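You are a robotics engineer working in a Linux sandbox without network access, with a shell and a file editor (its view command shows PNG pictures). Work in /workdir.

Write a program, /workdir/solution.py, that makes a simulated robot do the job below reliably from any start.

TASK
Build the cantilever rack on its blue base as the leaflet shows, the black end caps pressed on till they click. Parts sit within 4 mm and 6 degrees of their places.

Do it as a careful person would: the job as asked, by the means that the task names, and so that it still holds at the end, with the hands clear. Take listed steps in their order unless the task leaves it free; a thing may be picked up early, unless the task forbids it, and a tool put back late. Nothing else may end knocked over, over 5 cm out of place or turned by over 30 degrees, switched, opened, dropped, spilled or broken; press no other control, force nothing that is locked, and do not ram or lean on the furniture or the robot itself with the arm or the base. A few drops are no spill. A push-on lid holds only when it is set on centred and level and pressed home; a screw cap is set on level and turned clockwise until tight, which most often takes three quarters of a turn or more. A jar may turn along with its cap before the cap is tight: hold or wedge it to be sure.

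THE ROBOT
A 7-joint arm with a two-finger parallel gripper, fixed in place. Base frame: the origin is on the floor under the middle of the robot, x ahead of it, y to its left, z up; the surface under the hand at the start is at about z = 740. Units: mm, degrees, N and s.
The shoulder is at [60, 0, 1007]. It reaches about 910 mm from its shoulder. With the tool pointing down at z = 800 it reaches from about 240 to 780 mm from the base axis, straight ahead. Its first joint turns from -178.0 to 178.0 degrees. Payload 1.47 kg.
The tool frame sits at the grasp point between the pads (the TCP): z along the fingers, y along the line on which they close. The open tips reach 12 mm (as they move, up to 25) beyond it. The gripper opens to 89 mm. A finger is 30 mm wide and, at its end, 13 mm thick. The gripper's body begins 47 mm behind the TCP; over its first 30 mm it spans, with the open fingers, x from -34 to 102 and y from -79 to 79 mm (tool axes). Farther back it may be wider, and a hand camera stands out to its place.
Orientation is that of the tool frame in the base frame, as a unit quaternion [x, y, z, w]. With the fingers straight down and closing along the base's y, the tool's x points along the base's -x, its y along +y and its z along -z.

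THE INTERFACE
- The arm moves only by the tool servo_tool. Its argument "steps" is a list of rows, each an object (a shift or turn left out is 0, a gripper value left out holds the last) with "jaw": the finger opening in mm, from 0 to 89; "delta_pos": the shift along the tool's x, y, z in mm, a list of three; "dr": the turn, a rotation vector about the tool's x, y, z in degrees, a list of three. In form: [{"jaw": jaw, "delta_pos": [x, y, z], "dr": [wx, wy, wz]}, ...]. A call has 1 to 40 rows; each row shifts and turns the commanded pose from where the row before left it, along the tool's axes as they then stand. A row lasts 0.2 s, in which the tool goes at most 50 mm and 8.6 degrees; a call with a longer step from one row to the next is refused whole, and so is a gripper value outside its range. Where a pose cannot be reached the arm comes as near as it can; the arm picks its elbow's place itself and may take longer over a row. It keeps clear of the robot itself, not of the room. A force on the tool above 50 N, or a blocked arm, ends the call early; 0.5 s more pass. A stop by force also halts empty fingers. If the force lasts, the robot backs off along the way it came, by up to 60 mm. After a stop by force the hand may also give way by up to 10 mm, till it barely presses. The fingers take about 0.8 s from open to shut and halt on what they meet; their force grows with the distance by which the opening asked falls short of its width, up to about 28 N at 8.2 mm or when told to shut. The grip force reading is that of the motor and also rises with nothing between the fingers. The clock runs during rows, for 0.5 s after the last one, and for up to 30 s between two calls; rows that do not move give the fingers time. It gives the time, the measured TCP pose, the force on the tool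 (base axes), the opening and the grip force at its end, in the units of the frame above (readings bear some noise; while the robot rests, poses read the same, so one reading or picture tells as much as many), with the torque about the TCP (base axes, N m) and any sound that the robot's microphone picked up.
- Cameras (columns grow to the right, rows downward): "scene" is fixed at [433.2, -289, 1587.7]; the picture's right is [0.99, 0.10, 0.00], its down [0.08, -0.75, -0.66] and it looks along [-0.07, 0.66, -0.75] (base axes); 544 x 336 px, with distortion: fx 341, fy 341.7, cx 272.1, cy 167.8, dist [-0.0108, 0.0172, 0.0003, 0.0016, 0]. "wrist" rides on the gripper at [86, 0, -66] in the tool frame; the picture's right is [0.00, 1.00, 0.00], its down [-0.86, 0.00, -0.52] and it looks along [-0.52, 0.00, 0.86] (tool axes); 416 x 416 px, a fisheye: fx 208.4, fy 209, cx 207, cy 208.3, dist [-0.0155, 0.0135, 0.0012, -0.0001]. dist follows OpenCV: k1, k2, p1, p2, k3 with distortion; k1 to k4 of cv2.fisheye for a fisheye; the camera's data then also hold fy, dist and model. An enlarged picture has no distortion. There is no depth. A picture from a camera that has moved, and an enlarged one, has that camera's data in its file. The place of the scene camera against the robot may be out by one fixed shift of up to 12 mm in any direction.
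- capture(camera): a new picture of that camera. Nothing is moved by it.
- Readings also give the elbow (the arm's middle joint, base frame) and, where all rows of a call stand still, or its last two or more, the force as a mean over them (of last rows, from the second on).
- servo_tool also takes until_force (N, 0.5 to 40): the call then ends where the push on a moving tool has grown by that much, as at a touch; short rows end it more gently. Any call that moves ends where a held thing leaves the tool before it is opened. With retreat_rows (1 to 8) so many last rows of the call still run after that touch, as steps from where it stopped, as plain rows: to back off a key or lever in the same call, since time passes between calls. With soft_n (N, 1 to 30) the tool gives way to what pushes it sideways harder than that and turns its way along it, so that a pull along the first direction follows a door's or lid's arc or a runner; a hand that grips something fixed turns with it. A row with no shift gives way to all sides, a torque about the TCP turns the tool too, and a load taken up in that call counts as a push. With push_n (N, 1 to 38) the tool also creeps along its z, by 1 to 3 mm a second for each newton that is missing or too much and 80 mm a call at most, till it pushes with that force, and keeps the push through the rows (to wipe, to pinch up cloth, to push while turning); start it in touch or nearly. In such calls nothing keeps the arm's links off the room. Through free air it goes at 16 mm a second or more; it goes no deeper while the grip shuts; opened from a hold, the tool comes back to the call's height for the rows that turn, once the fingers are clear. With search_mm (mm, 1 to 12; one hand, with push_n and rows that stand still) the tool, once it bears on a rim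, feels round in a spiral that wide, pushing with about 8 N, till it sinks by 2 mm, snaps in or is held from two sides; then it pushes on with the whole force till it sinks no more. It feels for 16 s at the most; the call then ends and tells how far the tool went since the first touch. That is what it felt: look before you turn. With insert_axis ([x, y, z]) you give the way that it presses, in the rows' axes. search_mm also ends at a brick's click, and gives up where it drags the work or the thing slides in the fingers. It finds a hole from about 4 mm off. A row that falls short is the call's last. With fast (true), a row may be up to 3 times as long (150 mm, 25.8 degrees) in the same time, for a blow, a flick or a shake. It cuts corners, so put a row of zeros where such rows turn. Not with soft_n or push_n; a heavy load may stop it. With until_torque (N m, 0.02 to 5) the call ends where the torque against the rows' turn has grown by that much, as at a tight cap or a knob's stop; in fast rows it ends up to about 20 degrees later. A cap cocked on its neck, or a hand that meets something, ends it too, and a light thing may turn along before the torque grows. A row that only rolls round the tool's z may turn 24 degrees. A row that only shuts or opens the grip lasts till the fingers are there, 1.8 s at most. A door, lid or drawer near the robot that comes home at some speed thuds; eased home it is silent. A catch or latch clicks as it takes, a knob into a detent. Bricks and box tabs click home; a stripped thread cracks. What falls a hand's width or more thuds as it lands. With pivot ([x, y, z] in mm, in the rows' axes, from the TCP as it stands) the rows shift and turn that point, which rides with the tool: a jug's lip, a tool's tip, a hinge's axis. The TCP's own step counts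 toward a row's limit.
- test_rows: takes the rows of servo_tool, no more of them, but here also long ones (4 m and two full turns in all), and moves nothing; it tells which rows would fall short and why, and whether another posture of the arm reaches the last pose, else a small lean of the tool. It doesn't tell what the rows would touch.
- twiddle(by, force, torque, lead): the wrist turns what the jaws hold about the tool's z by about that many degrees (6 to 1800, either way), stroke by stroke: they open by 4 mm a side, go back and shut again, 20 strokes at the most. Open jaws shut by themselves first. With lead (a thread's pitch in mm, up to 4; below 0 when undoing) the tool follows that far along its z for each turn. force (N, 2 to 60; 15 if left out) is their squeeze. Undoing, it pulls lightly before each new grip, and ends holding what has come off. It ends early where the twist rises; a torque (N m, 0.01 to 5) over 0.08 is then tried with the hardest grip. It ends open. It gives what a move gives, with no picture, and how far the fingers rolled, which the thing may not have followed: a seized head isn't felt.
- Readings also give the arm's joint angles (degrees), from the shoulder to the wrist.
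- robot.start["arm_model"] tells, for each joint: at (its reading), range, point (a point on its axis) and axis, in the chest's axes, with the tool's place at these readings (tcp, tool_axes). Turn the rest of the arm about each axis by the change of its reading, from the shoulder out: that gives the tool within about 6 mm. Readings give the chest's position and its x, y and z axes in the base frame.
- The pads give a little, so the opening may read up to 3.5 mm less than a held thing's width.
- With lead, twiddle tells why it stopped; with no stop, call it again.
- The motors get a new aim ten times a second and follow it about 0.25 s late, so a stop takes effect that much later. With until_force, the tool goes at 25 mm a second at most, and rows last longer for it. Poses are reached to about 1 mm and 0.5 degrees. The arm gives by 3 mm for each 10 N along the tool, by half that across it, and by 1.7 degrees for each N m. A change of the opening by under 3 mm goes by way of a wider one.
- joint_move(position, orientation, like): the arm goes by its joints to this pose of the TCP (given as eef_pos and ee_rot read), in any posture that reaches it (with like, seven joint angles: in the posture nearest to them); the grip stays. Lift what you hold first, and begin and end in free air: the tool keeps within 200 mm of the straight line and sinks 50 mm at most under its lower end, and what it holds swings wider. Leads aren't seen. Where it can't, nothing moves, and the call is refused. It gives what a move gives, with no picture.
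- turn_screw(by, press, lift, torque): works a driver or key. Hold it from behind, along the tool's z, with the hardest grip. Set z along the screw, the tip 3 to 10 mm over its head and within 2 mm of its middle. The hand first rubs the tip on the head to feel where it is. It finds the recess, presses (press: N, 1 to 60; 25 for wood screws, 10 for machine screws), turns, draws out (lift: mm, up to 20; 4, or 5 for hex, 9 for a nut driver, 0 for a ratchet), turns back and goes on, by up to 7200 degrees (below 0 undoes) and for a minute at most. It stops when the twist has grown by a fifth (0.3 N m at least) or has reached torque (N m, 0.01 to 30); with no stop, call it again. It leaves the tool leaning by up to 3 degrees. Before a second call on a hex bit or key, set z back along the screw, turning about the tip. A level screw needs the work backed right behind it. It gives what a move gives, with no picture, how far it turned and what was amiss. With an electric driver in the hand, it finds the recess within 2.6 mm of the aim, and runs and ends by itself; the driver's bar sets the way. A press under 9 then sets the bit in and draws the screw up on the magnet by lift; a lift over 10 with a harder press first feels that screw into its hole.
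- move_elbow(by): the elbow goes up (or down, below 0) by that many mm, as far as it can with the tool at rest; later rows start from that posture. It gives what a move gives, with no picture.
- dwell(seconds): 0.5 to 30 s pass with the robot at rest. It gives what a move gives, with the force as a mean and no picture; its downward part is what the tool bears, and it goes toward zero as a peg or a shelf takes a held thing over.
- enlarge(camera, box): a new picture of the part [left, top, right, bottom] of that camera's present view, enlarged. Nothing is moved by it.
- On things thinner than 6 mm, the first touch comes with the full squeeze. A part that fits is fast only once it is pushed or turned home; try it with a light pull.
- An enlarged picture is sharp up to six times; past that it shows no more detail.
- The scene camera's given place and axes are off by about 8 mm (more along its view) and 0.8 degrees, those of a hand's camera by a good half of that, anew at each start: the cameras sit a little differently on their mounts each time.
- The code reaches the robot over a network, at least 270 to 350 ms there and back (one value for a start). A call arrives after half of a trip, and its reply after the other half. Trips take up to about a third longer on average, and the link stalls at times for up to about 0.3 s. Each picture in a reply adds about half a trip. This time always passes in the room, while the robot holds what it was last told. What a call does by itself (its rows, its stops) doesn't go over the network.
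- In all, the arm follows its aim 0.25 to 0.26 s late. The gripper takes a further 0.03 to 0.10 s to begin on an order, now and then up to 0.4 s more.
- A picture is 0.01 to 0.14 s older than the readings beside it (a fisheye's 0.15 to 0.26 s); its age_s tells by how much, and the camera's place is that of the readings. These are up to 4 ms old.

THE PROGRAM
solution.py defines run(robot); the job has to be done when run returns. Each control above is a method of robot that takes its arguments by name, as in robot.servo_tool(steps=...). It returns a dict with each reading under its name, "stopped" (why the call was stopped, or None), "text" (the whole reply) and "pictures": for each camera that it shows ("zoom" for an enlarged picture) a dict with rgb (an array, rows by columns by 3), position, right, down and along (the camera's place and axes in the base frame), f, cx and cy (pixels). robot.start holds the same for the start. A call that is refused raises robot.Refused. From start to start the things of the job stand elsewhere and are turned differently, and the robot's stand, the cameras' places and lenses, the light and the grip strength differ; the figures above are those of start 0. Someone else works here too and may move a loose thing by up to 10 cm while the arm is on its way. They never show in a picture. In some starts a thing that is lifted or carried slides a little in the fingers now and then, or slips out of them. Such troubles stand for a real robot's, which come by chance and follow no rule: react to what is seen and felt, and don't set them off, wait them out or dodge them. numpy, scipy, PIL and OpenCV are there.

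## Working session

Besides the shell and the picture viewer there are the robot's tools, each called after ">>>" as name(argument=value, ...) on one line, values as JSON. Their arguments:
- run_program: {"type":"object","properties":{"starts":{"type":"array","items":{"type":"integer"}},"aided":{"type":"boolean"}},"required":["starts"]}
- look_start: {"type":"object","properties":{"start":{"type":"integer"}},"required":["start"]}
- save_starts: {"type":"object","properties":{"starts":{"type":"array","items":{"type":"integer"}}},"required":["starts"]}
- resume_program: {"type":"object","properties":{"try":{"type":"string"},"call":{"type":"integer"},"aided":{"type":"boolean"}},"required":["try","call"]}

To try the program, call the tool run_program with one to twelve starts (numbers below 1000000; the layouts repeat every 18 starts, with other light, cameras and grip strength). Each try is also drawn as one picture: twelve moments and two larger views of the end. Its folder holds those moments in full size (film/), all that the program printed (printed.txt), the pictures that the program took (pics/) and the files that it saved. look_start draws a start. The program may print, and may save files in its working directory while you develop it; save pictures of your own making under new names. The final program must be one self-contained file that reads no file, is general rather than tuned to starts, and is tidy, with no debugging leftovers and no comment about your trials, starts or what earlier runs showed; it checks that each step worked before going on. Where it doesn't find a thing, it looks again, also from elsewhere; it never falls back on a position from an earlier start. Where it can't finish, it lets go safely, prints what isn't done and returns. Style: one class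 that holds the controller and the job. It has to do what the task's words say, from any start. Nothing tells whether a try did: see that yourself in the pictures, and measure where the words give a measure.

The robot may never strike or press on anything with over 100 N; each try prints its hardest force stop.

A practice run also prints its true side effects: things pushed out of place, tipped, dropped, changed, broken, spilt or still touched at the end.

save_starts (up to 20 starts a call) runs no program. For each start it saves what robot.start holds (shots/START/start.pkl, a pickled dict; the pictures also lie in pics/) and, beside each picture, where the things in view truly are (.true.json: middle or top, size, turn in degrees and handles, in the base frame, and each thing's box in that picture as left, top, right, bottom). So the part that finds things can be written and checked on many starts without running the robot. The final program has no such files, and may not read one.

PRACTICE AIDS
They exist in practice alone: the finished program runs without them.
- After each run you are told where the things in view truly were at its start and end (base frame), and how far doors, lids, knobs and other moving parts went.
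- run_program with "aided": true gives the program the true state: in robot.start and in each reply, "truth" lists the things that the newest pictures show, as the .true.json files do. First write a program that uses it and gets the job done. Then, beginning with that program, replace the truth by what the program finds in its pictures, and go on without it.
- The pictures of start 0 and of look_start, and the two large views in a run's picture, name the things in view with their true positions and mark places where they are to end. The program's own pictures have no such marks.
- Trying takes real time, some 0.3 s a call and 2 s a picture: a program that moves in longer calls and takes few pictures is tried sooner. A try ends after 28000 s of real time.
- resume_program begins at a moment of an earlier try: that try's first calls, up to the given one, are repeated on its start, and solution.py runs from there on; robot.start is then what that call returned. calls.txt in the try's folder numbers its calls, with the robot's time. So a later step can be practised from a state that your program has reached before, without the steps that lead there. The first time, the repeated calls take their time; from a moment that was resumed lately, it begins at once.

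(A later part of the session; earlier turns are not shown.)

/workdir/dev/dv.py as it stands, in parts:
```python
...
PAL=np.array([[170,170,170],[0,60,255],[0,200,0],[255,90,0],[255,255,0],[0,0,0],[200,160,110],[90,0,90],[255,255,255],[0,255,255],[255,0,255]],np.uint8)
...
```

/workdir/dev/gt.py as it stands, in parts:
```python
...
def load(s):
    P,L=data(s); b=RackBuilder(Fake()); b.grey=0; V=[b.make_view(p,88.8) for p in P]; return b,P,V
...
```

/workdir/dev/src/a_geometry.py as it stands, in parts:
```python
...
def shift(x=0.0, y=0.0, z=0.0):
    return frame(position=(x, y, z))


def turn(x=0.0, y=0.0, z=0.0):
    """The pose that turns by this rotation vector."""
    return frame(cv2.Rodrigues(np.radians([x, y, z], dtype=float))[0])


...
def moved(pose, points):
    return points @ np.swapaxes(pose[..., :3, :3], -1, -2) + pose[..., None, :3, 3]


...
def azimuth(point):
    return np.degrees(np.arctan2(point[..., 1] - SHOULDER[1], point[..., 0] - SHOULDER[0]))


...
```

```bash
cd /workdir/dev/src; cat g_see.py
```

```text
    # ------------------------------------------------------------ seeing

    def add(self, kind, pose):
        self.made += 1
        self.things.append(SimpleNamespace(number=self.made, kind=kind, pose=pose, slot=None, tries=0))
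        return self.things[-1]

    def all_of(self, kind):
        return [thing for thing in self.things if thing.kind == kind]

    def scenery(self, *without):
        """The boxes of all known things but these, and their colours."""
        things = [thing for thing in self.things if thing not in without]
        return (np.concatenate([np.zeros((0, 4, 4))] + [t.pose @ SHAPES[t.kind].boxes for t in things]),
                np.concatenate([np.zeros(0, int)] + [SHAPES[t.kind].colours for t in things]))

    def make_view(self, picture, gap):
        axes = np.array([picture['right'], picture['down'], picture['along']]).T
        tool = frame(Rotation.from_matrix(axes).as_matrix(), picture['position']) @ inverse(CAMERA)
        rgb = picture['rgb']
        if not self.greys:
            self.greys.append(table_colour(rgb[:len(rgb) * 3 // 5], np.array([150, 147, 137]), 0.2))
        grey = table_colour(rgb, np.median(self.greys, axis=0), 0.07) if picture['f'] > 130 else self.greys[0]
        self.greys.append(grey)
        self.made += 1
        return SimpleNamespace(
            number=self.made, tool=tool, f=picture['f'], centre=np.array([picture['cx'], picture['cy']]),
            tone=((rgb / grey) ** 1.6).astype(np.float32), label=colour_labels(rgb, grey),
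            hand=tool @ np.concatenate([fingers(gap), HAND[[0, 2]]]))

    def best_views(self, views, points, count):
        """The views that show the most of these points, and the most sharply."""
        merits = []
        for view in views:
            eye = view.tool @ self.mount
            pixels, depth = project(view, eye, points)
            shown = (labels_at(view.label, pixels) != HIDDEN) & np.isinf(ray_hits(eye[:3, 3], points, view.hand)).all(1)
            merits.append(shown.mean() * np.sqrt(view.f / depth.mean()))
        return [views[k] for k in np.argsort(merits)[::-1][:count] if merits[k] > 0]

    def sights(self, views, kind, pose, *without, count=6):
        """The best views of a thing, each with its camera's pose and the other boxes that lie in line with it."""
        boxes, colours = self.scenery(*without)
        result = []
        for view in self.best_views(views, moved(pose, SHAPES[kind].inside[:12]), count):
            eye = view.tool @ self.mount
            every = np.concatenate([boxes, view.hand])
            line = eye[:3, 3] + np.linspace(0.1, 1.2, 12)[:, None] * (pose[:3, 3] - eye[:3, 3])
            near = box_distance(line, every).min(0) < SHAPES[kind].reach + 45
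            result.append((view, eye, every[near], np.r_[colours, [BLACK] * len(view.hand)][near]))
        return result

    @staticmethod
    def edge_evidence(kind, pose, sights, reach):
        """Rows for the thing's pose and the camera's mount, offsets, weights, scales, and the share that fits."""
        local = inverse(pose)
        table, fitting, total = [np.zeros((0, 15))], 0, 0
        for view, eye, boxes, colours in sights:
            eye = local @ eye
            points, out, offset, found, grain, clear = match_edges(SHAPES[kind], eye, view, reach, (local @ boxes, colours))
            fitting += clear @ (found & (np.abs(offset) < 0.5 + 0.7 * grain))
            total += clear.sum()
            points, out, offset, grain, clear = (array[found] for array in (points, out, offset, grain, clear))
            seen = (points - eye[:3, 3]) @ eye[:3, :3]
            weight = clear ** 2 * min(1, 25 / max(len(points), 1)) / ((0.4 * grain) ** 2 + (0.001 * seen[:, 2]) ** 2 + 0.02)
            table.append(np.c_[edge_rows(points, out), -edge_rows(seen, out @ eye[:3, :3]), offset, weight,
                               np.maximum(reach / 5, 0.15 + 0.4 * grain)])
        return np.vstack(table), fitting / (total + 5)

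    def fit(self, kind, pose, sights, reaches, holds):
        """The pose nearby at which the thing's outline meets the edges in the pictures, and how well it does."""
        start, share = pose, 0
        for reach in reaches:
            table, share = self.edge_evidence(kind, pose, sights, reach)
            pose = stepped(pose, robust_step(table[:, :6], *table[:, 12:].T, holds, difference(start, pose)))
        return pose, share

    @staticmethod
    def coverage(kind, pose, sights, labels=None):
        """For each view: the thing's visible area, the part with its colour, and the sum of its votes."""
        local = inverse(pose)
        return np.array([match_faces(SHAPES[kind], local @ eye, view, labels[view.number] if labels else view.label,
                                     (local @ boxes, colours))
                         for view, eye, boxes, colours in sights]).reshape(-1, 3)

    def calibrate(self, pose, views, reaches):
        """Fit the camera's place on the hand together with the base's pose, and give that pose."""
        holds = np.kron(np.eye(2), FLAT)
        holds[6:, 6:] = firmness((5, 5, 9, 0.5, 0.5, 0.5))
        for reach in reaches:
            sights = self.sights(views, 'base', pose, *self.all_of('base'), count=12)
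            table = self.edge_evidence('base', pose, sights, reach)[0]
            drift = np.r_[difference(levelled(pose), pose), difference(CAMERA, self.mount)]
            step = robust_step(table[:, :12], *table[:, 12:].T, holds, drift)
            self.mount, pose = stepped(self.mount, step[6:]), stepped(pose, step[:6])
        return pose

    def unclaimed(self, views, colour, *without):
        """Each view's labels without the hand, and without what known things of this colour account for."""
        boxes, colours = self.scenery(*without)
        labels = {}
        for view in views:
            eye = view.tool @ self.mount
            label = labels[view.number] = view.label.copy()
            known = boxes if colour == BLACK else boxes[(colours == colour) | (colours == PRINT)]
            label[(label == colour) & outline_mask(view, eye, known, 2.5)] = CLAIMED
            label[outline_mask(view, eye, view.hand, 2)] = HIDDEN
        return labels

    def likelihood(self, views, labels, votes, corner, pitch, size):
        """The mean vote of the views at each point of a grid."""
        table = np.float32(np.c_[votes, np.arange(CLAIMED + 1) != HIDDEN])
        total = sum(spread_over(view, view.tool @ self.mount, table[labels[view.number]], corner, pitch, size)
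                    for view in views)
        return total[..., 0] / np.maximum(total[..., 1], 2)

    def over_table(self, heights):
        """The corner, pitch and size of the grid that lies at these evenly spaced heights over the table's cells."""
        return (self.table.cells[0, 0] + heights[0] * UP, (CELL, CELL, heights[-1] - heights[len(heights) - 2]),
                (*self.table.within.shape, len(heights)))

    def sweep(self, volume, samples, weights, headings):
        """The few poses flat on the table at which weighted samples meet the most in a volume over its cells."""
        padded = np.pad(np.moveaxis(volume, 2, 0), ((0, 0), (60, 60), (60, 60))).astype(np.float32)
        rows, columns = self.table.within.shape
        scores = np.zeros((len(headings), rows, columns), np.float32)
        for score, heading in zip(scores, headings):
            for (i, j, k), weight in zip(np.rint(moved(turn(z=heading), samples) / CELL).astype(int), weights):
                score += np.float32(weight) * padded[k, 60 + i:60 + i + rows, 60 + j:60 + j + columns]
        scores *= self.table.within
        poses = []
        while len(poses) < 3 and scores.max() > 0:
            k, i, j = np.unravel_index(scores.argmax(), scores.shape)
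            poses.append(shift(*self.table.cells[i, j]) @ turn(z=headings[k]))
            scores[np.abs(headings - headings[k]) < 20, max(i - 3, 0):i + 4, max(j - 3, 0):j + 4] = 0
        return poses

    def find_leaflet(self, views):
        """The leaflet stands where all views agree on its print."""
        total = squares = count = 0
        for view in views:
            light = np.log(view.tone.mean(2) + 0.05)
            ink = cv2.GaussianBlur(light, (0, 0), view.f / 130) - cv2.GaussianBlur(light, (0, 0), view.f / 40)
            ink = np.tanh(12 * ink) * (cv2.blur(np.float32(view.label == GREY), (9, 9)) > 0.3)
            ink[outline_mask(view, view.tool @ self.mount, view.hand, 6)] = 0
            seen = spread_over(view, view.tool @ self.mount, ink, *self.over_table(CELL * np.arange(46)))
            total, squares, count = total + seen, squares + seen ** 2, count + (seen != 0)
        face = SHAPES['leaflet'].face[SHAPES['leaflet'].normal[:, 2] > 0.5]
        face = moved(LEAFLET_LEAN, face[face[:, 1] > 25])
        headings = np.arange(-60, 60, 1.5) + azimuth(self.table.middle) - 90
        poses = self.sweep((total ** 2 - squares) / np.maximum(count, 3), face, np.ones(len(face)), headings)
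        self.things = [thing for thing in self.things if thing.kind != 'leaflet']
        if poses:
            self.add('leaflet', poses[0] @ LEAFLET_LEAN)

    def flat_poses(self, views, labels, kind):
        """The likeliest poses of the base or of a holder."""
        form = SHAPES[kind]
        spread = np.arange(-160, 161, 9.0)
        samples = np.array(list(product(spread, spread, [form.boxes[0, 2, 3]])))
        outside = box_distance(samples, form.boxes).min(1)
        inner, ring = outside < 0, (outside > 4) & (outside < 14)
        volume = self.likelihood(views, labels, VOTES[form.colours[0]], *self.over_table([1.7 * samples[0, 2]]))
        weights = inner / inner.sum() - 0.6 * ring / ring.sum()
        poses = self.sweep(volume, samples[inner | ring] * (1, 1, 0), weights[inner | ring], np.arange(0, 180, 5))
        return [pose @ turn(z=half) for pose in poses for half in (0, 180)]

    def find_holder(self, views, kind):
        labels = self.unclaimed(views, WOOD)
        poses = self.flat_poses(views, labels, kind)
        fits = [self.appraise(kind, pose, self.sights(views, kind, pose), labels, (10, 10, 5, 3, 2)) for pose in poses]
        best = max(fits, key=lambda fit: fit.score * fit.sound, default=None)
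        if best and best.sound:
            self.add(kind, best.pose)

    def place_base(self, views):
        """Find the base, and by it the camera's true place on the hand."""
        labels = self.unclaimed(views, BLUE)
        trials = []
        for pose in self.flat_poses(views, labels, 'base')[:2]:
            self.mount = CAMERA
            pose = self.calibrate(pose, views, (16, 12, 8, 5, 3))
            trials.append((self.appraise('base', pose, self.sights(views, 'base', pose), labels, (2,)), self.mount))
        best, self.mount = max(trials, key=lambda trial: trial[0].score, default=(None, CAMERA))
        return best and best.sound and self.add('base', best.pose)

    def plausibility(self, kind, pose, *without):
        """Less for a part that is sunk into other things, and less if they don't bear it up."""
        if kind not in PARTS:
            return 1.0
        form = SHAPES[kind]
        solid = np.concatenate([self.scenery(*without)[0], GROUND[None]])
        solid = solid[box_distance(pose[None, :3, 3], solid)[0] < form.reach + 5]
        if len(solid) == 0:
            return 0.5
        points = moved(pose, np.vstack([form.edge, form.face]))
        distance = box_distance(points, solid).min(1)
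        touching = (points[distance < 3.5] - moved(pose, form.centre[None]))[:, :2].astype(np.float32)
        borne = len(touching) > 2 and cv2.pointPolygonTest(cv2.convexHull(touching), (0.0, 0.0), True) > -3
        return 0.95 ** max(-distance.min() - 2, 0) * (1 if borne else 0.75)

    def appraise(self, kind, pose, sights, labels, reaches, *without):
        """Fit the thing from this pose on, and tell how well the views bear it out."""
        form = SHAPES[kind]
        pose, share = self.fit(kind, pose, sights, reaches, leeway(kind, pose))
        area, right, gain = self.coverage(kind, pose, sights, labels).T
        showing = ((right > 0.4 * area) & (right > 0.03 * form.area.sum())).sum()
        score = gain.sum() * (0.1 + share) * self.plausibility(kind, pose, *without)
        if kind == 'cap' and pose[2, 2] < 0.9:
            score *= 0.7
        sound = share > 0.35 and showing >= 2 and gain.sum() > 0.3 * area.sum()
        DEBUG(kind, pose[:3, 3], pose[2, :3], round(share, 2), showing, round(gain.sum() / (area.sum() + 1), 2), self.plausibility(kind, pose, *without), int(score))
        return SimpleNamespace(pose=pose, share=share, score=score, sound=sound)

    def best_variant(self, kind, pose, sights, labels, *without):
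        """The best fit among the poses in which the part's main piece fills the same space."""
        spine, _, variants = SPINES[kind]
        poses = [pose @ spine @ variant @ inverse(spine) for variant in variants]
        if kind == 'cap' or (kind == 'upright' and abs(pose[2, 2]) > 0.98):
            poses = [self.lowered(kind, pose, *without) for pose in poses]
        odds = [self.plausibility(kind, pose, *without) for pose in poses]
        fits = [self.appraise(kind, pose, sights, labels, (4, 3, 2), *without)
                for pose, chance in zip(poses, odds) if chance > 0.5 * max(odds)]
        return max(fits, key=lambda fit: fit.score)

    def lowered(self, kind, pose, *without):
        """The pose moved up or down till the thing rests on the table or on a holder."""
        boxes, colours = self.scenery(*without)
        rises = TABLE_Z - moved(pose, SHAPES[kind].vertices)[:, 2].min() + np.arange(0, 40, 2.0)
        poses = np.array([shift(z=rise) @ pose for rise in rises])
        return poses[(clearance(poses[:, None] @ SHAPES[kind].boxes, boxes[colours == WOOD], 0) > -1.5).argmax()]

    def rough_poses(self, kind, seed, views, labels):
        """A few poses near the seed in which the part lies within what all views show of its colour."""
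        form = SHAPES[kind]
        pitch = np.clip(form.reach / 20, 2.5, 6)
        spine, leans, _ = SPINES[kind]
        room = form.reach + 10
        low = np.r_[seed[:2] - 2 * room, TABLE_Z - 1.5 * pitch]
        size = np.ceil(np.array([4 * room, 4 * room, 2 * form.reach + 50]) / pitch).astype(int) + 3
        volume = self.likelihood(views, labels, VOTES[form.colours[0]], low, (pitch,) * 3, size)
        volume[:, :, [0, 1, -1]] = -1
        inside = moved(inverse(spine) @ form.boxes[0], np.random.default_rng(0).uniform(-0.9, 0.9, (60, 3)))
        turns = [turn(z=yaw) @ turn(y=lean) for lean in leans
                 for yaw in np.arange(0, 360 if 0 < lean < 90 else 180, np.clip(500 / form.reach, 5, 20))
                 if lean or yaw < 1]
        anchors = np.argwhere(volume > 0.35)
        anchors = anchors[np.linalg.norm(low[:2] + pitch * anchors[:, :2] - seed[:2], axis=1) < room]
        if len(anchors) == 0:
            return []
        anchors = anchors[::len(anchors) // 2000 + 1]
        padded = np.pad(volume, ((0, 0), (0, 0), (30, 30)), constant_values=-1).copy()
        strides = np.array(padded.strides) // padded.itemsize
        cells = np.rint(moved(np.array(turns), inside) / pitch).astype(int) @ strides
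        scores = np.array([padded.take(((anchors + (0, 0, 30)) @ strides)[:, None] + row).mean(1) for row in cells])
        poses = []
        axes = np.array(turns)[:, :3, 2]
        while len(poses) < 4 and scores.max() > 0.15:
            k, a = np.unravel_index(scores.argmax(), scores.shape)
            poses.append(shift(*low + pitch * anchors[a]) @ turns[k])
            alike = np.abs(axes @ axes[k]) > np.cos(2 * pitch / form.reach + 0.05)
            scores[np.ix_(alike, np.linalg.norm(anchors - anchors[a], axis=1) < 3.5)] = 0
        return [pose @ turn(x=flip) @ turn(z=roll) @ inverse(spine) for pose in poses for flip in (0, 180)
                for roll in range(0, {'pin': 1, 'cap': 90}.get(kind, 360), 30)]

    def recognise(self, kind, seed, views, labels):
        """Try to account for what is seen at the seed as a part of this kind."""
        form, (spine, _, variants) = SHAPES[kind], SPINES[kind]
        near = self.best_views(views, seed + min(form.reach / 2, 20) * CORNERS, 6)
        poses = self.rough_poses(kind, seed, near, labels)
        if not poses:
            return False
        first = np.clip(form.reach / 6, 4, 10)
        sights = self.sights(views, kind, poses[0])
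        for slide in (True, False):
            gains = [self.coverage(kind, pose, sights[:4], labels)[:, 2].sum() for pose in poses]
            fits = [self.appraise(kind, poses[k], sights, labels, (first, first, first / 2, 3))
                    for k in np.argsort(gains)[::-1][:5 if slide else 3]]
            best = max(fits, key=lambda fit: fit.score)
            if not slide or form.reach < 100:
                break
            poses = [best.pose @ spine @ shift(z=z) @ variant @ inverse(spine)
                     for z in range(-72, 73, 8) for variant in variants]
        if best.share > 0.2:
            best = self.best_variant(kind, best.pose, self.sights(views, kind, best.pose), labels)
        return best.sound and self.add(kind, best.pose)

    def find(self, views, kind):
        """Look in these views for the parts of this kind that aren't known yet; gives the spots that stay unclear."""
        form = SHAPES[kind]
        spot = np.sort(halves(form.boxes[0]))[1]
        heights = np.arange(6, 62, 7)
        points = self.table.cells[:, :, None] + UP * heights[:, None]
        untried, unclear, odds = self.table.inset > 12 if kind == 'cap' else self.table.within.copy(), [], None
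        while len(unclear) < 6 and len(self.all_of(kind)) < form.count:
            if odds is None:
                labels = self.unclaimed(views, form.colours[0])
                odds = self.likelihood(views, labels, VOTES[form.colours[0]], *self.over_table(heights))
                odds = cv2.GaussianBlur(np.maximum(odds, 0) * untried[..., None], (0, 0), spot / 10)
            best = np.unravel_index((odds * untried[..., None]).argmax(), odds.shape)
            if odds[best] < 0.1 or not untried[best[:2]]:
                break
            if self.recognise(kind, points[best], views, labels):
                odds = None
            else:
                untried &= np.linalg.norm(points[:, :, 0, :2] - points[best][:2], axis=2) > 2 * spot + 10
                unclear.append(points[best])
        return unclear

    def map_table(self, views):
        """Find the grey work table among its neighbours, as a grid of cells that are on it."""
        steps = np.arange(-1320, 1321, CELL)
        cells = np.stack(np.meshgrid(steps + SHOULDER[0], steps, [TABLE_Z], indexing='ij'), -1)[:, :, 0]
        votes = self.likelihood(views, self.unclaimed(views, GREY), TABLE_VOTES, cells[0, 0], (CELL,) * 3,
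                                (*cells.shape[:2], 1))[..., 0]
        middle = (len(steps) // 2,) * 2
        trials = []
        for heading in np.arange(0, 360, 1.5):
            turned = cv2.warpAffine(votes, cv2.getRotationMatrix2D(middle, -heading, 1), votes.shape)
            score = cv2.blur(turned, tuple(np.int32(2 * halves(TABLE)[1::-1] / CELL).tolist()))
            near = (np.abs(steps[:, None]) < 500) & (steps > 400) & (steps < 900)
            i, j = np.unravel_index(np.where(near, score, -1).argmax(), score.shape)
            trials.append((score[i, j], heading, steps[i], steps[j]))
        _, heading, x, y = max(trials)
        top = shift(SHOULDER[0]) @ turn(z=heading) @ shift(x, y) @ TABLE
        inset = -box_distance(cells.reshape(-1, 3), top[None]).reshape(votes.shape)
        j, i, columns, rows = cv2.boundingRect(np.uint8(inset > -20))
        crop = np.s_[i:i + rows, j:j + columns]
        self.table = SimpleNamespace(cells=cells[crop], inset=inset[crop], within=inset[crop] > -20, middle=top[:3, 3])
```

```bash
cd /workdir/dev; cat src/h_move.py; cat ../solution.py spy.py build.py
```

```text
    # ------------------------------------------------------------ moving

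    def call(self, control, **arguments):
        reply = getattr(self.robot, control)(**arguments)
        self.resting = control in ('dwell', 'enlarge')
        if 'eef_pos' in reply:
            self.reading = reply
            self.tool = frame(Rotation.from_quat(reply['ee_rot']).as_matrix(), reply['eef_pos'] - self.bias)
            self.carry_along()
        return reply

    def carry_along(self):
        if self.held:
            self.held.pose = self.tool @ self.grip

    @property
    def joints(self):
        return np.array(self.reading['joint angles'], float)

    def obstacles(self, *without):
        """The boxes of all that stands on the table and around it, but these things and what is held."""
        boxes = [self.scenery(self.held, *without)[0], [POLE, COLUMN], self.unexplored]
        return np.concatenate(boxes + [leaflet.pose @ LEAFLET_BACK for leaflet in self.all_of('leaflet')])

    def free_space(self, joints, enough):
        """How near the arm, the hand and what it holds come to anything in each posture."""
        body = np.concatenate([HAND, fingers(self.reading['finger_gap'])]
                              + ([self.grip @ SHAPES[self.held.kind].boxes] if self.held else []))
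        obstacles = np.concatenate([self.obstacles(), [GROUND]])
        return np.minimum(clearance(tool_poses(joints)[:, None] @ body, obstacles, enough),
                          self.arm_space(joints, enough))

    def arm_space(self, joints, enough, *without):
        obstacles = np.concatenate([self.obstacles(*without), [GROUND]])
        return clearance(link_boxes(joints), obstacles[(obstacles != COLUMN).any((1, 2))], enough)

    def is_free(self, start, end):
        """Whether the way between two postures, straight in the joints, keeps well clear of everything."""
        share = np.linspace(0, 1, int(np.abs(end - start).max() / 2.5) + 3)
        joints = start + share[:, None] * (end - start)
        space = self.free_space(joints, 30)
        places = tool_poses(joints)[:, :3, 3]
        need = np.minimum(space[0] - 1 + 0.1 * np.linalg.norm(places - places[0], axis=1),
                          space[-1] - 1 + 0.1 * np.linalg.norm(places - places[-1], axis=1))
        return (space >= np.minimum(need, 25)).all()

    def routes(self, goal):
        """Free ways from here to the posture goal, as lists of postures; the low and direct ones first."""
        ends = np.array([self.joints, goal])
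        if self.is_free(*ends):
            yield [goal]
        poses = tool_poses(ends)
        for height, inward in ((900, 0), (980, 0), (1060, 0), (1060, 0.15), (1130, 0.15), (1220, 0.25), (1300, 0.3)):
            high = poses.copy()
            high[:, :2, 3] -= inward * (poses[:, :2, 3] - SHOULDER[:2]) * (radius(poses[:, :3, 3]) > 480)[:, None]
            high[:, 2, 3] = np.maximum(poses[:, 2, 3], height)
            over, reached = solve_joints(high, ends)
            if not reached.all() or np.isinf(awkwardness(over)).any() or np.abs(over - ends).max() > 100:
                continue
            usable = [self.is_free(ends[0], over[0]), self.is_free(over[1], goal)]
            if usable[0] and self.is_free(over[0], goal):
                yield [over[0], goal]
            if usable[1] and self.is_free(ends[0], over[1]):
                yield [over[1], goal]
            if all(usable) and self.is_free(*over):
                yield [*over, goal]
        random = np.random.default_rng(0)
        for _ in range(60):
            via = ends.copy()
            via[:, 1:4:2] = random.uniform((-30, 60), (15, 120))
            via += random.uniform(0, 0.5) * (via[::-1] - via) * random.integers(0, 2, 7)
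            if (self.free_space(via, 30) >= 30).all() and all(map(self.is_free, [ends[0], *via], [*via, goal])):
                yield [*via, goal]

    def swing_to(self, goal):
        """Move the joints straight to this posture, in legs that keep near the straight line."""
        start = self.joints
        places = tool_poses(start + np.linspace(0, 1, 9)[:, None] * (goal - start))[:, :3, 3]
        bulge = np.linalg.norm(places - np.linspace(places[0], places[-1], 9), axis=1).max()
        sag = places[[0, -1], 2].min() - places[:, 2].min()
        legs = int(np.sqrt(max(bulge / 110, sag / 25))) + 1
        for joints in start + (np.arange(legs)[:, None] + 1) / legs * (goal - start):
            if np.abs(joints - self.joints).max() < 0.3:
                continue
            pose = tool_poses(joints[None])[0]
            reply = self.call('joint_move', position=pose[:3, 3].tolist(), like=joints.tolist(),
                              orientation=Rotation.from_matrix(pose[:3, :3]).as_quat().tolist())
            self.check(reply)

    def check(self, reply):
        if reply['stopped']:
            raise Stuck(f"the move was stopped ({reply['stopped']})")

    def travel(self, goal):
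        """Go to this posture by a free way."""
        for attempt in range(4):
            route = next(islice(self.routes(goal), attempt, None), None)
            if route is None:
                break
            try:
                for joints in route:
                    self.swing_to(joints)
                return
            except self.robot.Refused:
                continue
        raise Stuck('there is no free way')

    def glide(self, *poses, pace=40.0, rest=1, **options):
        """Move the tool through these poses on straight lines, at pace mm a row, then let it come to rest."""
        rows, last = [], self.tool
        for pose in poses:
            step = difference(last, pose)
            count = int(max(np.linalg.norm(step[:3]) / pace, np.linalg.norm(step[3:]) / 7)) + 1
            for k in range(count):
                along = turn(*-step[3:] * k / count)[:3, :3] @ step[:3] / count
                rows.append({'delta_pos': along.tolist(), 'dr': (step[3:] / count).tolist()})
            last = pose
        rows += [{}] * rest
        for first in range(0, len(rows), 40):
            reply = self.call('servo_tool', steps=rows[first:first + 40], **options)
            if reply['stopped']:
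                break
        return reply

    def set_jaw(self, gap):
        return self.call('servo_tool', steps=[{'jaw': float(gap)}])

    # ------------------------------------------------------------ looking

    def photograph(self, points, least=26):
        """An enlarged picture of these points from where the hand is."""
        if not self.resting:
            self.call('dwell', seconds=0.5)
        lens = self.robot.start['pictures']['wrist']
        local = moved(inverse(self.tool @ self.mount), points)
        angle = np.arctan2(np.hypot(*local[:, :2].T), local[:, 2])
        pixels = unit(local[:, :2]) * angle[:, None] * lens['f'] + (lens['cx'], lens['cy'])
        half = np.clip(np.ptp(pixels, axis=0).max() / 2, least, 0.68 * lens['f'])
        middle = np.clip((pixels.min(0) + pixels.max(0)) / 2, half, np.array(lens['rgb'].shape[1::-1]) - half)
        reply = self.call('enlarge', camera='wrist', box=np.r_[middle - half, middle + half].astype(int).tolist())
        view = self.make_view(reply['pictures']['zoom'], self.reading['finger_gap'])
        self.bias += 0.3 * (self.tool - view.tool)[:3, 3]
        self.tool = view.tool
        self.carry_along()
        self.views.append(view)
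        return view

    def look(self, centre, reach, earlier=(), distances=(300, 380, 460), leans=(12, 24, 36), rolls=(0,)):
        """Picture a disc from a free place, and from another side than the earlier views do."""
        poses, slants = [], []
        for distance, lean, heading, roll in product(distances, leans, range(0, 360, 30), rolls):
            back = (turn(z=heading) @ turn(y=lean))[:3, 2]
            place = centre + distance * back
            outward = turn(z=azimuth(place) + roll)[:3, 0]
            side = unit(np.cross(outward, back))
            axes = np.array([np.cross(back, side), side, -back]).T
            poses.append(frame(axes, place) @ turn(y=min(20, 2500 / reach + 3)) @ shift(*-CAMERA[:3, 3]))
            slants.append(np.r_[back, distance])
        slants = np.array(slants)
        joints, cost = postures(np.array(poses))
        cost += slants[:, 3] / 150 + np.abs(joints - self.joints).max(1) / 90
        cost += 2 * (slants[:, 2] > np.cos(np.radians(min(leans) + 1)))
        for view in earlier:
            parallax = np.degrees(np.arccos(slants[:, :3] @ unit((view.tool @ CAMERA)[:3, 3] - centre) * 0.9999))
            cost += (np.maximum(45 - parallax, 0) / 18) ** 2
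        tall = self.scenery(self.held)[0]
        tall = tall[box_distance(centre[None], tall)[0] > 25]
        if len(tall):
            hits = ray_hits(centre, centre + slants[:, :3], tall @ np.diag([1.2, 1.2, 1.2, 1]))
            cost += 5 * (hits.min(1) < slants[:, 3])
        good = np.flatnonzero(np.isfinite(cost))
        good = good[self.free_space(joints[good], 30) >= 30]
        for k in good[np.argsort(cost[good])][:4]:
            try:
                self.travel(joints[k])
            except Stuck:
                continue
            return [self.photograph(centre + reach * np.r_[np.eye(3)[:2], -np.eye(3)[:2]] @ unit(poses[k][:3, :3].T))]
        return []

    def overview(self, heading):
        return self.look(np.r_[SHOULDER[:2], TABLE_Z] + 540 * turn(z=heading)[:3, 0], 900,
                         distances=(620, 660), leans=(6, 14, 22))

    def survey(self, sides):
        """Picture the table patch by patch from so many sides each, most closely where things lie."""
        bare = self.likelihood(self.views, self.unclaimed(self.views, GREY), VOTES[GREY], *self.over_table([10]))
        cells = self.table.cells.reshape(-1, 3)
        hidden = box_distance(cells, self.all_of('leaflet')[0].pose @ LEAFLET_BACK).min(1) < 40
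        busy = cv2.blur(np.float32(bare[..., 0] < 0.15), (15, 15)).ravel() * (self.table.inset.ravel() > 15) > 0.02
        usable = (self.table.inset.ravel() > 0) & ~hidden & (radius(cells) < 900)
        cells = cells[usable & (busy | (np.arange(len(cells)) % 7 == 0))]
        centres, patches = kmeans2(cells, 6, minit='++', seed=self.made)
        order = np.argsort(azimuth(centres) * np.sign(azimuth(self.table.middle) - self.joints[0] + 0.01))
        for k in order:
            reach = np.percentile(np.linalg.norm(cells[patches == k] - centres[k], axis=1), 97) + 60
            self.look_round(centres[k] + 30 * UP, reach, sides, distances=(420, 500))

    def look_round(self, centre, reach, sides, **options):
        views = []
        for _ in range(sides):
            views += self.look(centre, reach, views, **options)
        return views

    def explore(self):
        """Find the table and all that stands on it, keeping above everything until that is done."""
        self.glide(shift(z=max(1120 - self.tool[2, 3], 10)) @ self.tool)
        self.overview(azimuth(self.tool[:3, 3]))
        self.map_table(self.views)
        for heading in sorted(azimuth(self.table.middle) + (-22, 22), key=lambda angle: abs(angle - self.joints[0])):
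            self.overview(heading)
        self.map_table(self.views)
        self.find_leaflet(self.views)
        wide = len(self.views)
        for _ in range(3):
            self.survey(3)
            self.find_leaflet(self.views)
            base = self.place_base(self.views[wide:])
            if base:
                break
        else:
            raise Stuck('the base is not in sight')
        close = []
        for roll in (90, -90):
            close += self.look(base.pose[:3, 3], 150, close, distances=(380, 460), rolls=(roll,))
        base.pose = self.calibrate(base.pose, self.views[wide:], (6, 4, 3, 2, 2))
        self.map_table(self.views)
        del self.views[:wide]
import sys,os; sys.path.insert(0,'/workdir/dev')
from rack import *
from spy import *
def run(robot):
    s=Spy(robot); b=RackBuilder(s)
    try: b.explore()
    except Exception: traceback.print_exc(file=sys.stdout)
    s.save(); print(len(s.pics),'real %d cpu %d'%(time.time()-s.t0,time.process_time()-s.c0),b.bias)
"""Recording proxy for development runs."""
import pickle,time,traceback,numpy as np
class Spy:
    def __init__(s,robot):
        s._r=robot; s.Refused=robot.Refused; s.start=dict(robot.start); s.start.pop('truth',None); s.log=[]; s.pics=[]; s.gap=robot.start.get('finger_gap',88); s.truth=robot.start.get('truth'); s.t0=time.time(); s.c0=time.process_time()
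    def __getattr__(s,name):
        def f(**k):
            try: r=getattr(s._r,name)(**k)
            except s.Refused as e:
                s.log.append(dict(call=name,args=k,refused=str(e))); print('REFUSED',len(s.log),name,str(e)[:80],np.round(k.get('like',0))); raise
            r=dict(r); t=r.pop('truth',None); s.truth=t or s.truth; s.gap=r.get('finger_gap',s.gap)
            s.log.append(dict({a:b for a,b in r.items() if a!='pictures'},call=name,args=k,truth=t))
            if name=='enlarge': s.pics.append(dict(r['pictures']['zoom'],gap=s.gap,call=len(s.log),truth=t))
            return r
        return f
    def save(s): pickle.dump((s.pics,s.log),open('data.pkl','wb'))
import glob
s=''.join(open(f).read() for f in sorted(glob.glob('/workdir/dev/src/*.py')))
open('/workdir/dev/rack.py','w').write(s)
```

```bash
cd /workdir/dev; cat dv.py gt.py dbg.py t_see.py mont.py
```

```text
import sys,pickle,time,json,glob; sys.path.insert(0,'/workdir/dev')
from rack import *
import rack
from mont import mont
np.set_printoptions(suppress=True,precision=2,linewidth=170)
PAL=np.array([[170,170,170],[0,60,255],[0,200,0],[255,90,0],[255,255,0],[0,0,0],[200,160,110],[90,0,90],[255,255,255],[0,255,255],[255,0,255]],np.uint8)
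def truth(L):
    th={}
    for f in sorted(glob.glob(f'/workdir/shots/{L%18}/pics/*.true.json')):
        for t in json.load(open(f))['things']: th[(t['name'],tuple(t['centre']))]=t
    return [dict(t,kind=t['name'].split()[-1]) for t in th.values()]
def overlay(b,view,rgb,z=2,things=None):
    im=cv2.resize(rgb,None,fx=z,fy=z,interpolation=cv2.INTER_CUBIC)
    for t in things or b.things:
        S=b.sights([view],t.kind,t.pose,t); L=inverse(t.pose)
        if not S: continue
        (v,eye,boxes,cols),=S
        pts,out,off,found,g,_=match_edges(SHAPES[t.kind],L@eye,view,2,(L@boxes,cols))
        for u,f in zip(project(view,L@eye,pts)[0],found&(abs(off)<.5+.7*g)):
            cv2.circle(im,(int(((u[0]+.5)*z-.5)*8),int(((u[1]+.5)*z-.5)*8)),8,(0,255,255) if f else (255,0,255),-1,cv2.LINE_AA,3)
    return im
def compare(b,L):
    out=[]
    for t in truth(L):
        c=[x for x in b.all_of(t['kind'])]
        if not c: out.append(t['kind']+':none'); continue
        ctr=lambda x:(x.pose@[0,0,31 if x.kind=='base' else 0,1])[:3]
        x=min(c,key=lambda x:np.linalg.norm(ctr(x)-t['centre'])); d=np.linalg.norm(ctr(x)-t['centre']); tilt=np.degrees(np.arccos(np.clip(x.pose[2,2],-1,1)))
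        if d>2.2 or abs(tilt-t['tilt'])>5: out.append('%s@%s d%.1f tilt %d/%d'%(t['kind'],[int(v) for v in t['centre']],d,tilt,t['tilt']))
    miss={k:s.count-len(b.all_of(k)) for k,s in SHAPES.items() if len(b.all_of(k))!=s.count}
    return miss,out
class Fake: start=dict(ee_rot=[0,1,0,0],eef_pos=[0,0,0],finger_gap=88.8)
from dv import *
def data(s):
    f=[x for x in glob.glob(f'/workdir/runs/*_start{s}/data.pkl')]
    return pickle.load(open(sorted(f)[0],'rb'))
def load(s):
    P,L=data(s); b=RackBuilder(Fake()); b.grey=0; V=[b.make_view(p,88.8) for p in P]; return b,P,V
def cands(t):
    if t['tilt']==0: return [frame(turn(z=t['yaw'])[:3,:3],t['centre'])]
    out=[]; bb=CORNERS*t['size']/2
    for c in np.arange(0,360,2):
        R0=(turn(y=t['tilt'])@turn(z=c))[:3,:3]
        if abs(np.ptp((bb@R0.T)[:,2])-np.ptp(t['foot_top_z']))>2.5: continue
        for a in ([t['yaw']-np.degrees(np.arctan2(R0[1,0],R0[0,0]))] if abs(R0[2,0])<.9 else range(0,360,4)):
            p=frame(turn(z=a)[:3,:3]@R0,t['centre'])
            if moved(p,SHAPES[t['kind']].corners)[:,2].min()>736 or t['centre'][2]<748: out.append(p)
    return out
def make(s):
    b,P,V=load(s); T=truth(s); b.map_table(V[:3])
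    t=[t for t in T if t['kind']=='base'][0]; base=b.add('base',shift(*t['centre'][:2],740)@turn(z=t['yaw']))
    b.calibrate(V[3:],[base],(10,6,4,3,2,2,2))
    for t in T:
        if t['kind']=='base': continue
        C=cands(t); S=b.sights(b.best_views(V[3:],np.array(t['centre']),6),np.array(t['centre']),SHAPES[t['kind']].reach)
        if not C: print(s,'no cand',t); continue
        sc=np.array([b.coverage(t['kind'],p,S[:4])[:,2].sum() for p in C])
        F=[b.fit(t['kind'],C[k],S,(4,3,2),firmness((.15,.15,.15,.5,.5,.5))) for k in np.argsort(-sc)[:6]]
        p,sh=max(F,key=lambda f:f[1]*(1+max(0,b.coverage(t['kind'],f[0],S)[:,2].sum())))
        x=b.add(t['kind'],p); x.share=sh
    for g in (('arm holder',),('tie holder','upright holder','pin holder'),('tie',),('cap',),('arm',),('pin',)): b.find(V[3:],*g)
    print(s,s%18,difference(CAMERA,b.mount),[(x.kind,float(round(x.share,2))) for x in b.things if getattr(x,'share',1)<.55],*compare(b,s),flush=True)
    pickle.dump(([(x.kind,x.pose) for x in b.things],b.mount,b.grey),open(f'/workdir/dev/gt/{s}.pkl','wb'))
if __name__=='__main__':
    from multiprocessing import Pool
    with Pool(2) as p: p.map(make,list(map(int,sys.argv[1:])),1)
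def world(s):
    b,P,V=load(s); th,b.mount,_=pickle.load(open(f'/workdir/dev/gt/{s}.pkl','rb'))
    for k,p in th: b.add(k,p)
    return b,P,V
from gt import *
def seen(s):
    b,P,V=load(s); th,b.mount,_=pickle.load(open(f'/tmp/w{s}.pkl','rb'))
    for k,p in th: b.add(k,p)
    return b,P,V
def crops(b,P,V,t,n=4,pos=None,r=None):
    ims=[]; pos=t.pose[:3,3] if pos is None else np.array(pos,float)
    for v in b.best_views(V,pos[None],n):
        u,d=project(v,v.tool@b.mount,pos); R=v.f/d*(r or SHAPES[t.kind].reach*1.15+8)
        im=overlay(b,v,P[[x.number for x in V].index(v.number)]['rgb'],3); ims.append(cv2.getRectSubPix(cv2.copyMakeBorder(im,900,900,900,900,0),(min(1800,int(6*R)),)*2,tuple(3*u+900)))
    return (ims+[np.zeros((9,9,3),np.uint8)]*n)[:n]
def near(b,kind,xy): return min(b.all_of(kind),key=lambda t:np.linalg.norm(t.pose[:2,3]-xy))
def variants(b,V,t):
    rack.DEBUG=print; b.best_variant(t.kind,t.pose,b.sights(V[3:],t.kind,t.pose,t),b.unclaimed(V[3:],SHAPES[t.kind].colours[0],t),t)
from gt import *
def diff(b,s):
    th=pickle.load(open(f'/workdir/dev/gt/{45+(s-45)%18}.pkl','rb'))[0]; out=[]
    for k,p in th:
        if k not in ('arm','tie','upright','pin'): continue
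        c=b.all_of(k)
        if not c: continue
        x=min(c,key=lambda x:np.linalg.norm(x.pose[:3,3]-p[:3,3])); d=difference(p,x.pose); a=np.linalg.norm(d[3:]) if k!='pin' else np.degrees(np.arccos(min(1,p[:3,2]@x.pose[:3,2])))
        if np.linalg.norm(d[:3])>3.5 or a>9: out.append('%s@%s d%.0f a%.0f'%(k,p[:3,3].astype(int).tolist(),np.linalg.norm(d[:3]),a))
    return {k:f.count-len(b.all_of(k)) for k,f in SHAPES.items() if len(b.all_of(k))!=f.count},out
def see(s,dbg=None):
    b,P,V=load(s); t=time.time(); tt=[]
    b.map_table(V[:3]); b.find_leaflet(V[:21]); b.place_base(V[3:21])
    if not b.all_of('base'): print(s,'no base'); return b,P,V
    B=b.all_of('base')[0]; B.pose=b.calibrate(B.pose,V[3:],(6,4,3,2,2)); b.map_table(V); tt.append(time.time()-t)
    for g in ('arm holder','upright holder','tie holder','pin holder','upright','tie','arm','pin','cap'):
        rack.DEBUG=print if g==dbg else lambda *a:0
        (b.find if g in PARTS else b.find_holder)(V[3:],g); tt.append(time.time()-t)
    print(s,difference(CAMERA,b.mount).round(1),int(tt[-1]),*diff(b,s),[(*t.pose[:3,3].astype(int).tolist(),int(np.degrees(np.arccos(t.pose[2,2])))) for t in b.all_of('cap')],flush=True)
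    pickle.dump(([(x.kind,x.pose) for x in b.things],b.mount,0),open(f'/tmp/w{s}.pkl','wb'))
    return b,P,V
def one(s): see(s)
if __name__=='__main__':
    from multiprocessing import Pool
    with Pool(2) as p: p.map(one,list(map(int,sys.argv[1:])),1)
import cv2,numpy as np
def mont(ims,cols,fn,size=416,labels=None):
    o=[]
    for k,i in enumerate(ims):
        h,w=i.shape[:2]; s=size/max(h,w); j=np.zeros((size,size,3),np.uint8); i=cv2.resize(i,None,fx=s,fy=s,interpolation=cv2.INTER_AREA if s<1 else cv2.INTER_CUBIC)[:size,:size]; j[:i.shape[0],:i.shape[1]]=i
        cv2.putText(j,str(labels[k] if labels is not None else k),(4,16),0,.55,(255,0,255),2); o.append(j)
    while len(o)%cols: o.append(o[0]*0)
    cv2.imwrite(fn,np.vstack([np.hstack(o[i:i+cols]) for i in range(0,len(o),cols)])[...,::-1])
```

View /workdir/start0/pics/000_scene.png

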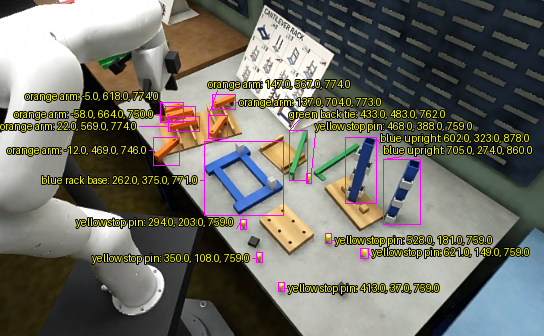

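```bash
cd /workdir/dev; export OMP_NUM_THREADS=1; cat > lay.py <<'EOF'
from gt import *
def draw(things,sz=520):
    im=np.full((sz,sz,3),200,np.uint8)
    pts=np.array([p[:2,3] for k,p in things if k!='leaflet']); az=azimuth(np.r_[pts.mean(0),0]); R=turn(z=-az)@shift(-60)
    def px(P):
        q=moved(R,P); return np.c_[sz/2-q[:,1]*sz/1250,sz*.9-q[:,0]*sz/1250]
    B=[(p@bx,c) for k,p in things for bx,c in zip(SHAPES[k].boxes,SHAPES[k].colours)]+[(POLE,OTHER),(COLUMN,OTHER)]
    for bx,c in sorted(B,key=lambda x:moved(x[0],CORNERS)[:,2].max()):
        cv2.fillConvexPoly(im,cv2.convexHull((px(moved(bx,CORNERS))*8).astype(np.int32)),PAL[c].tolist() if c else (120,120,120),cv2.LINE_AA,3)
    for r in (300,500,700,850): cv2.circle(im,(sz//2,int(sz*.9)),int(r*sz/1250),(150,150,150),1)
    return im,az
if __name__=='__main__':
    ims=[];L=[]
    for s in range(45,63):
        th=pickle.load(open(f'gt/{s}.pkl','rb'))[0]; im,az=draw(th); ims.append(im[100:]); L.append('L%d az %d'%(s%18,az))
    o=[cv2.putText(i.copy(),l,(5,20),0,.6,(255,0,255),2) for i,l in zip(ims,L)]
    cv2.imwrite('/tmp/lay.png',np.vstack([np.hstack(o[i:i+4]+[o[0]*0]*(4-len(o[i:i+4]))) for i in range(0,18,4)])[...,::-1])
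EOF
python3 lay.py
```

```text
(no output)
```

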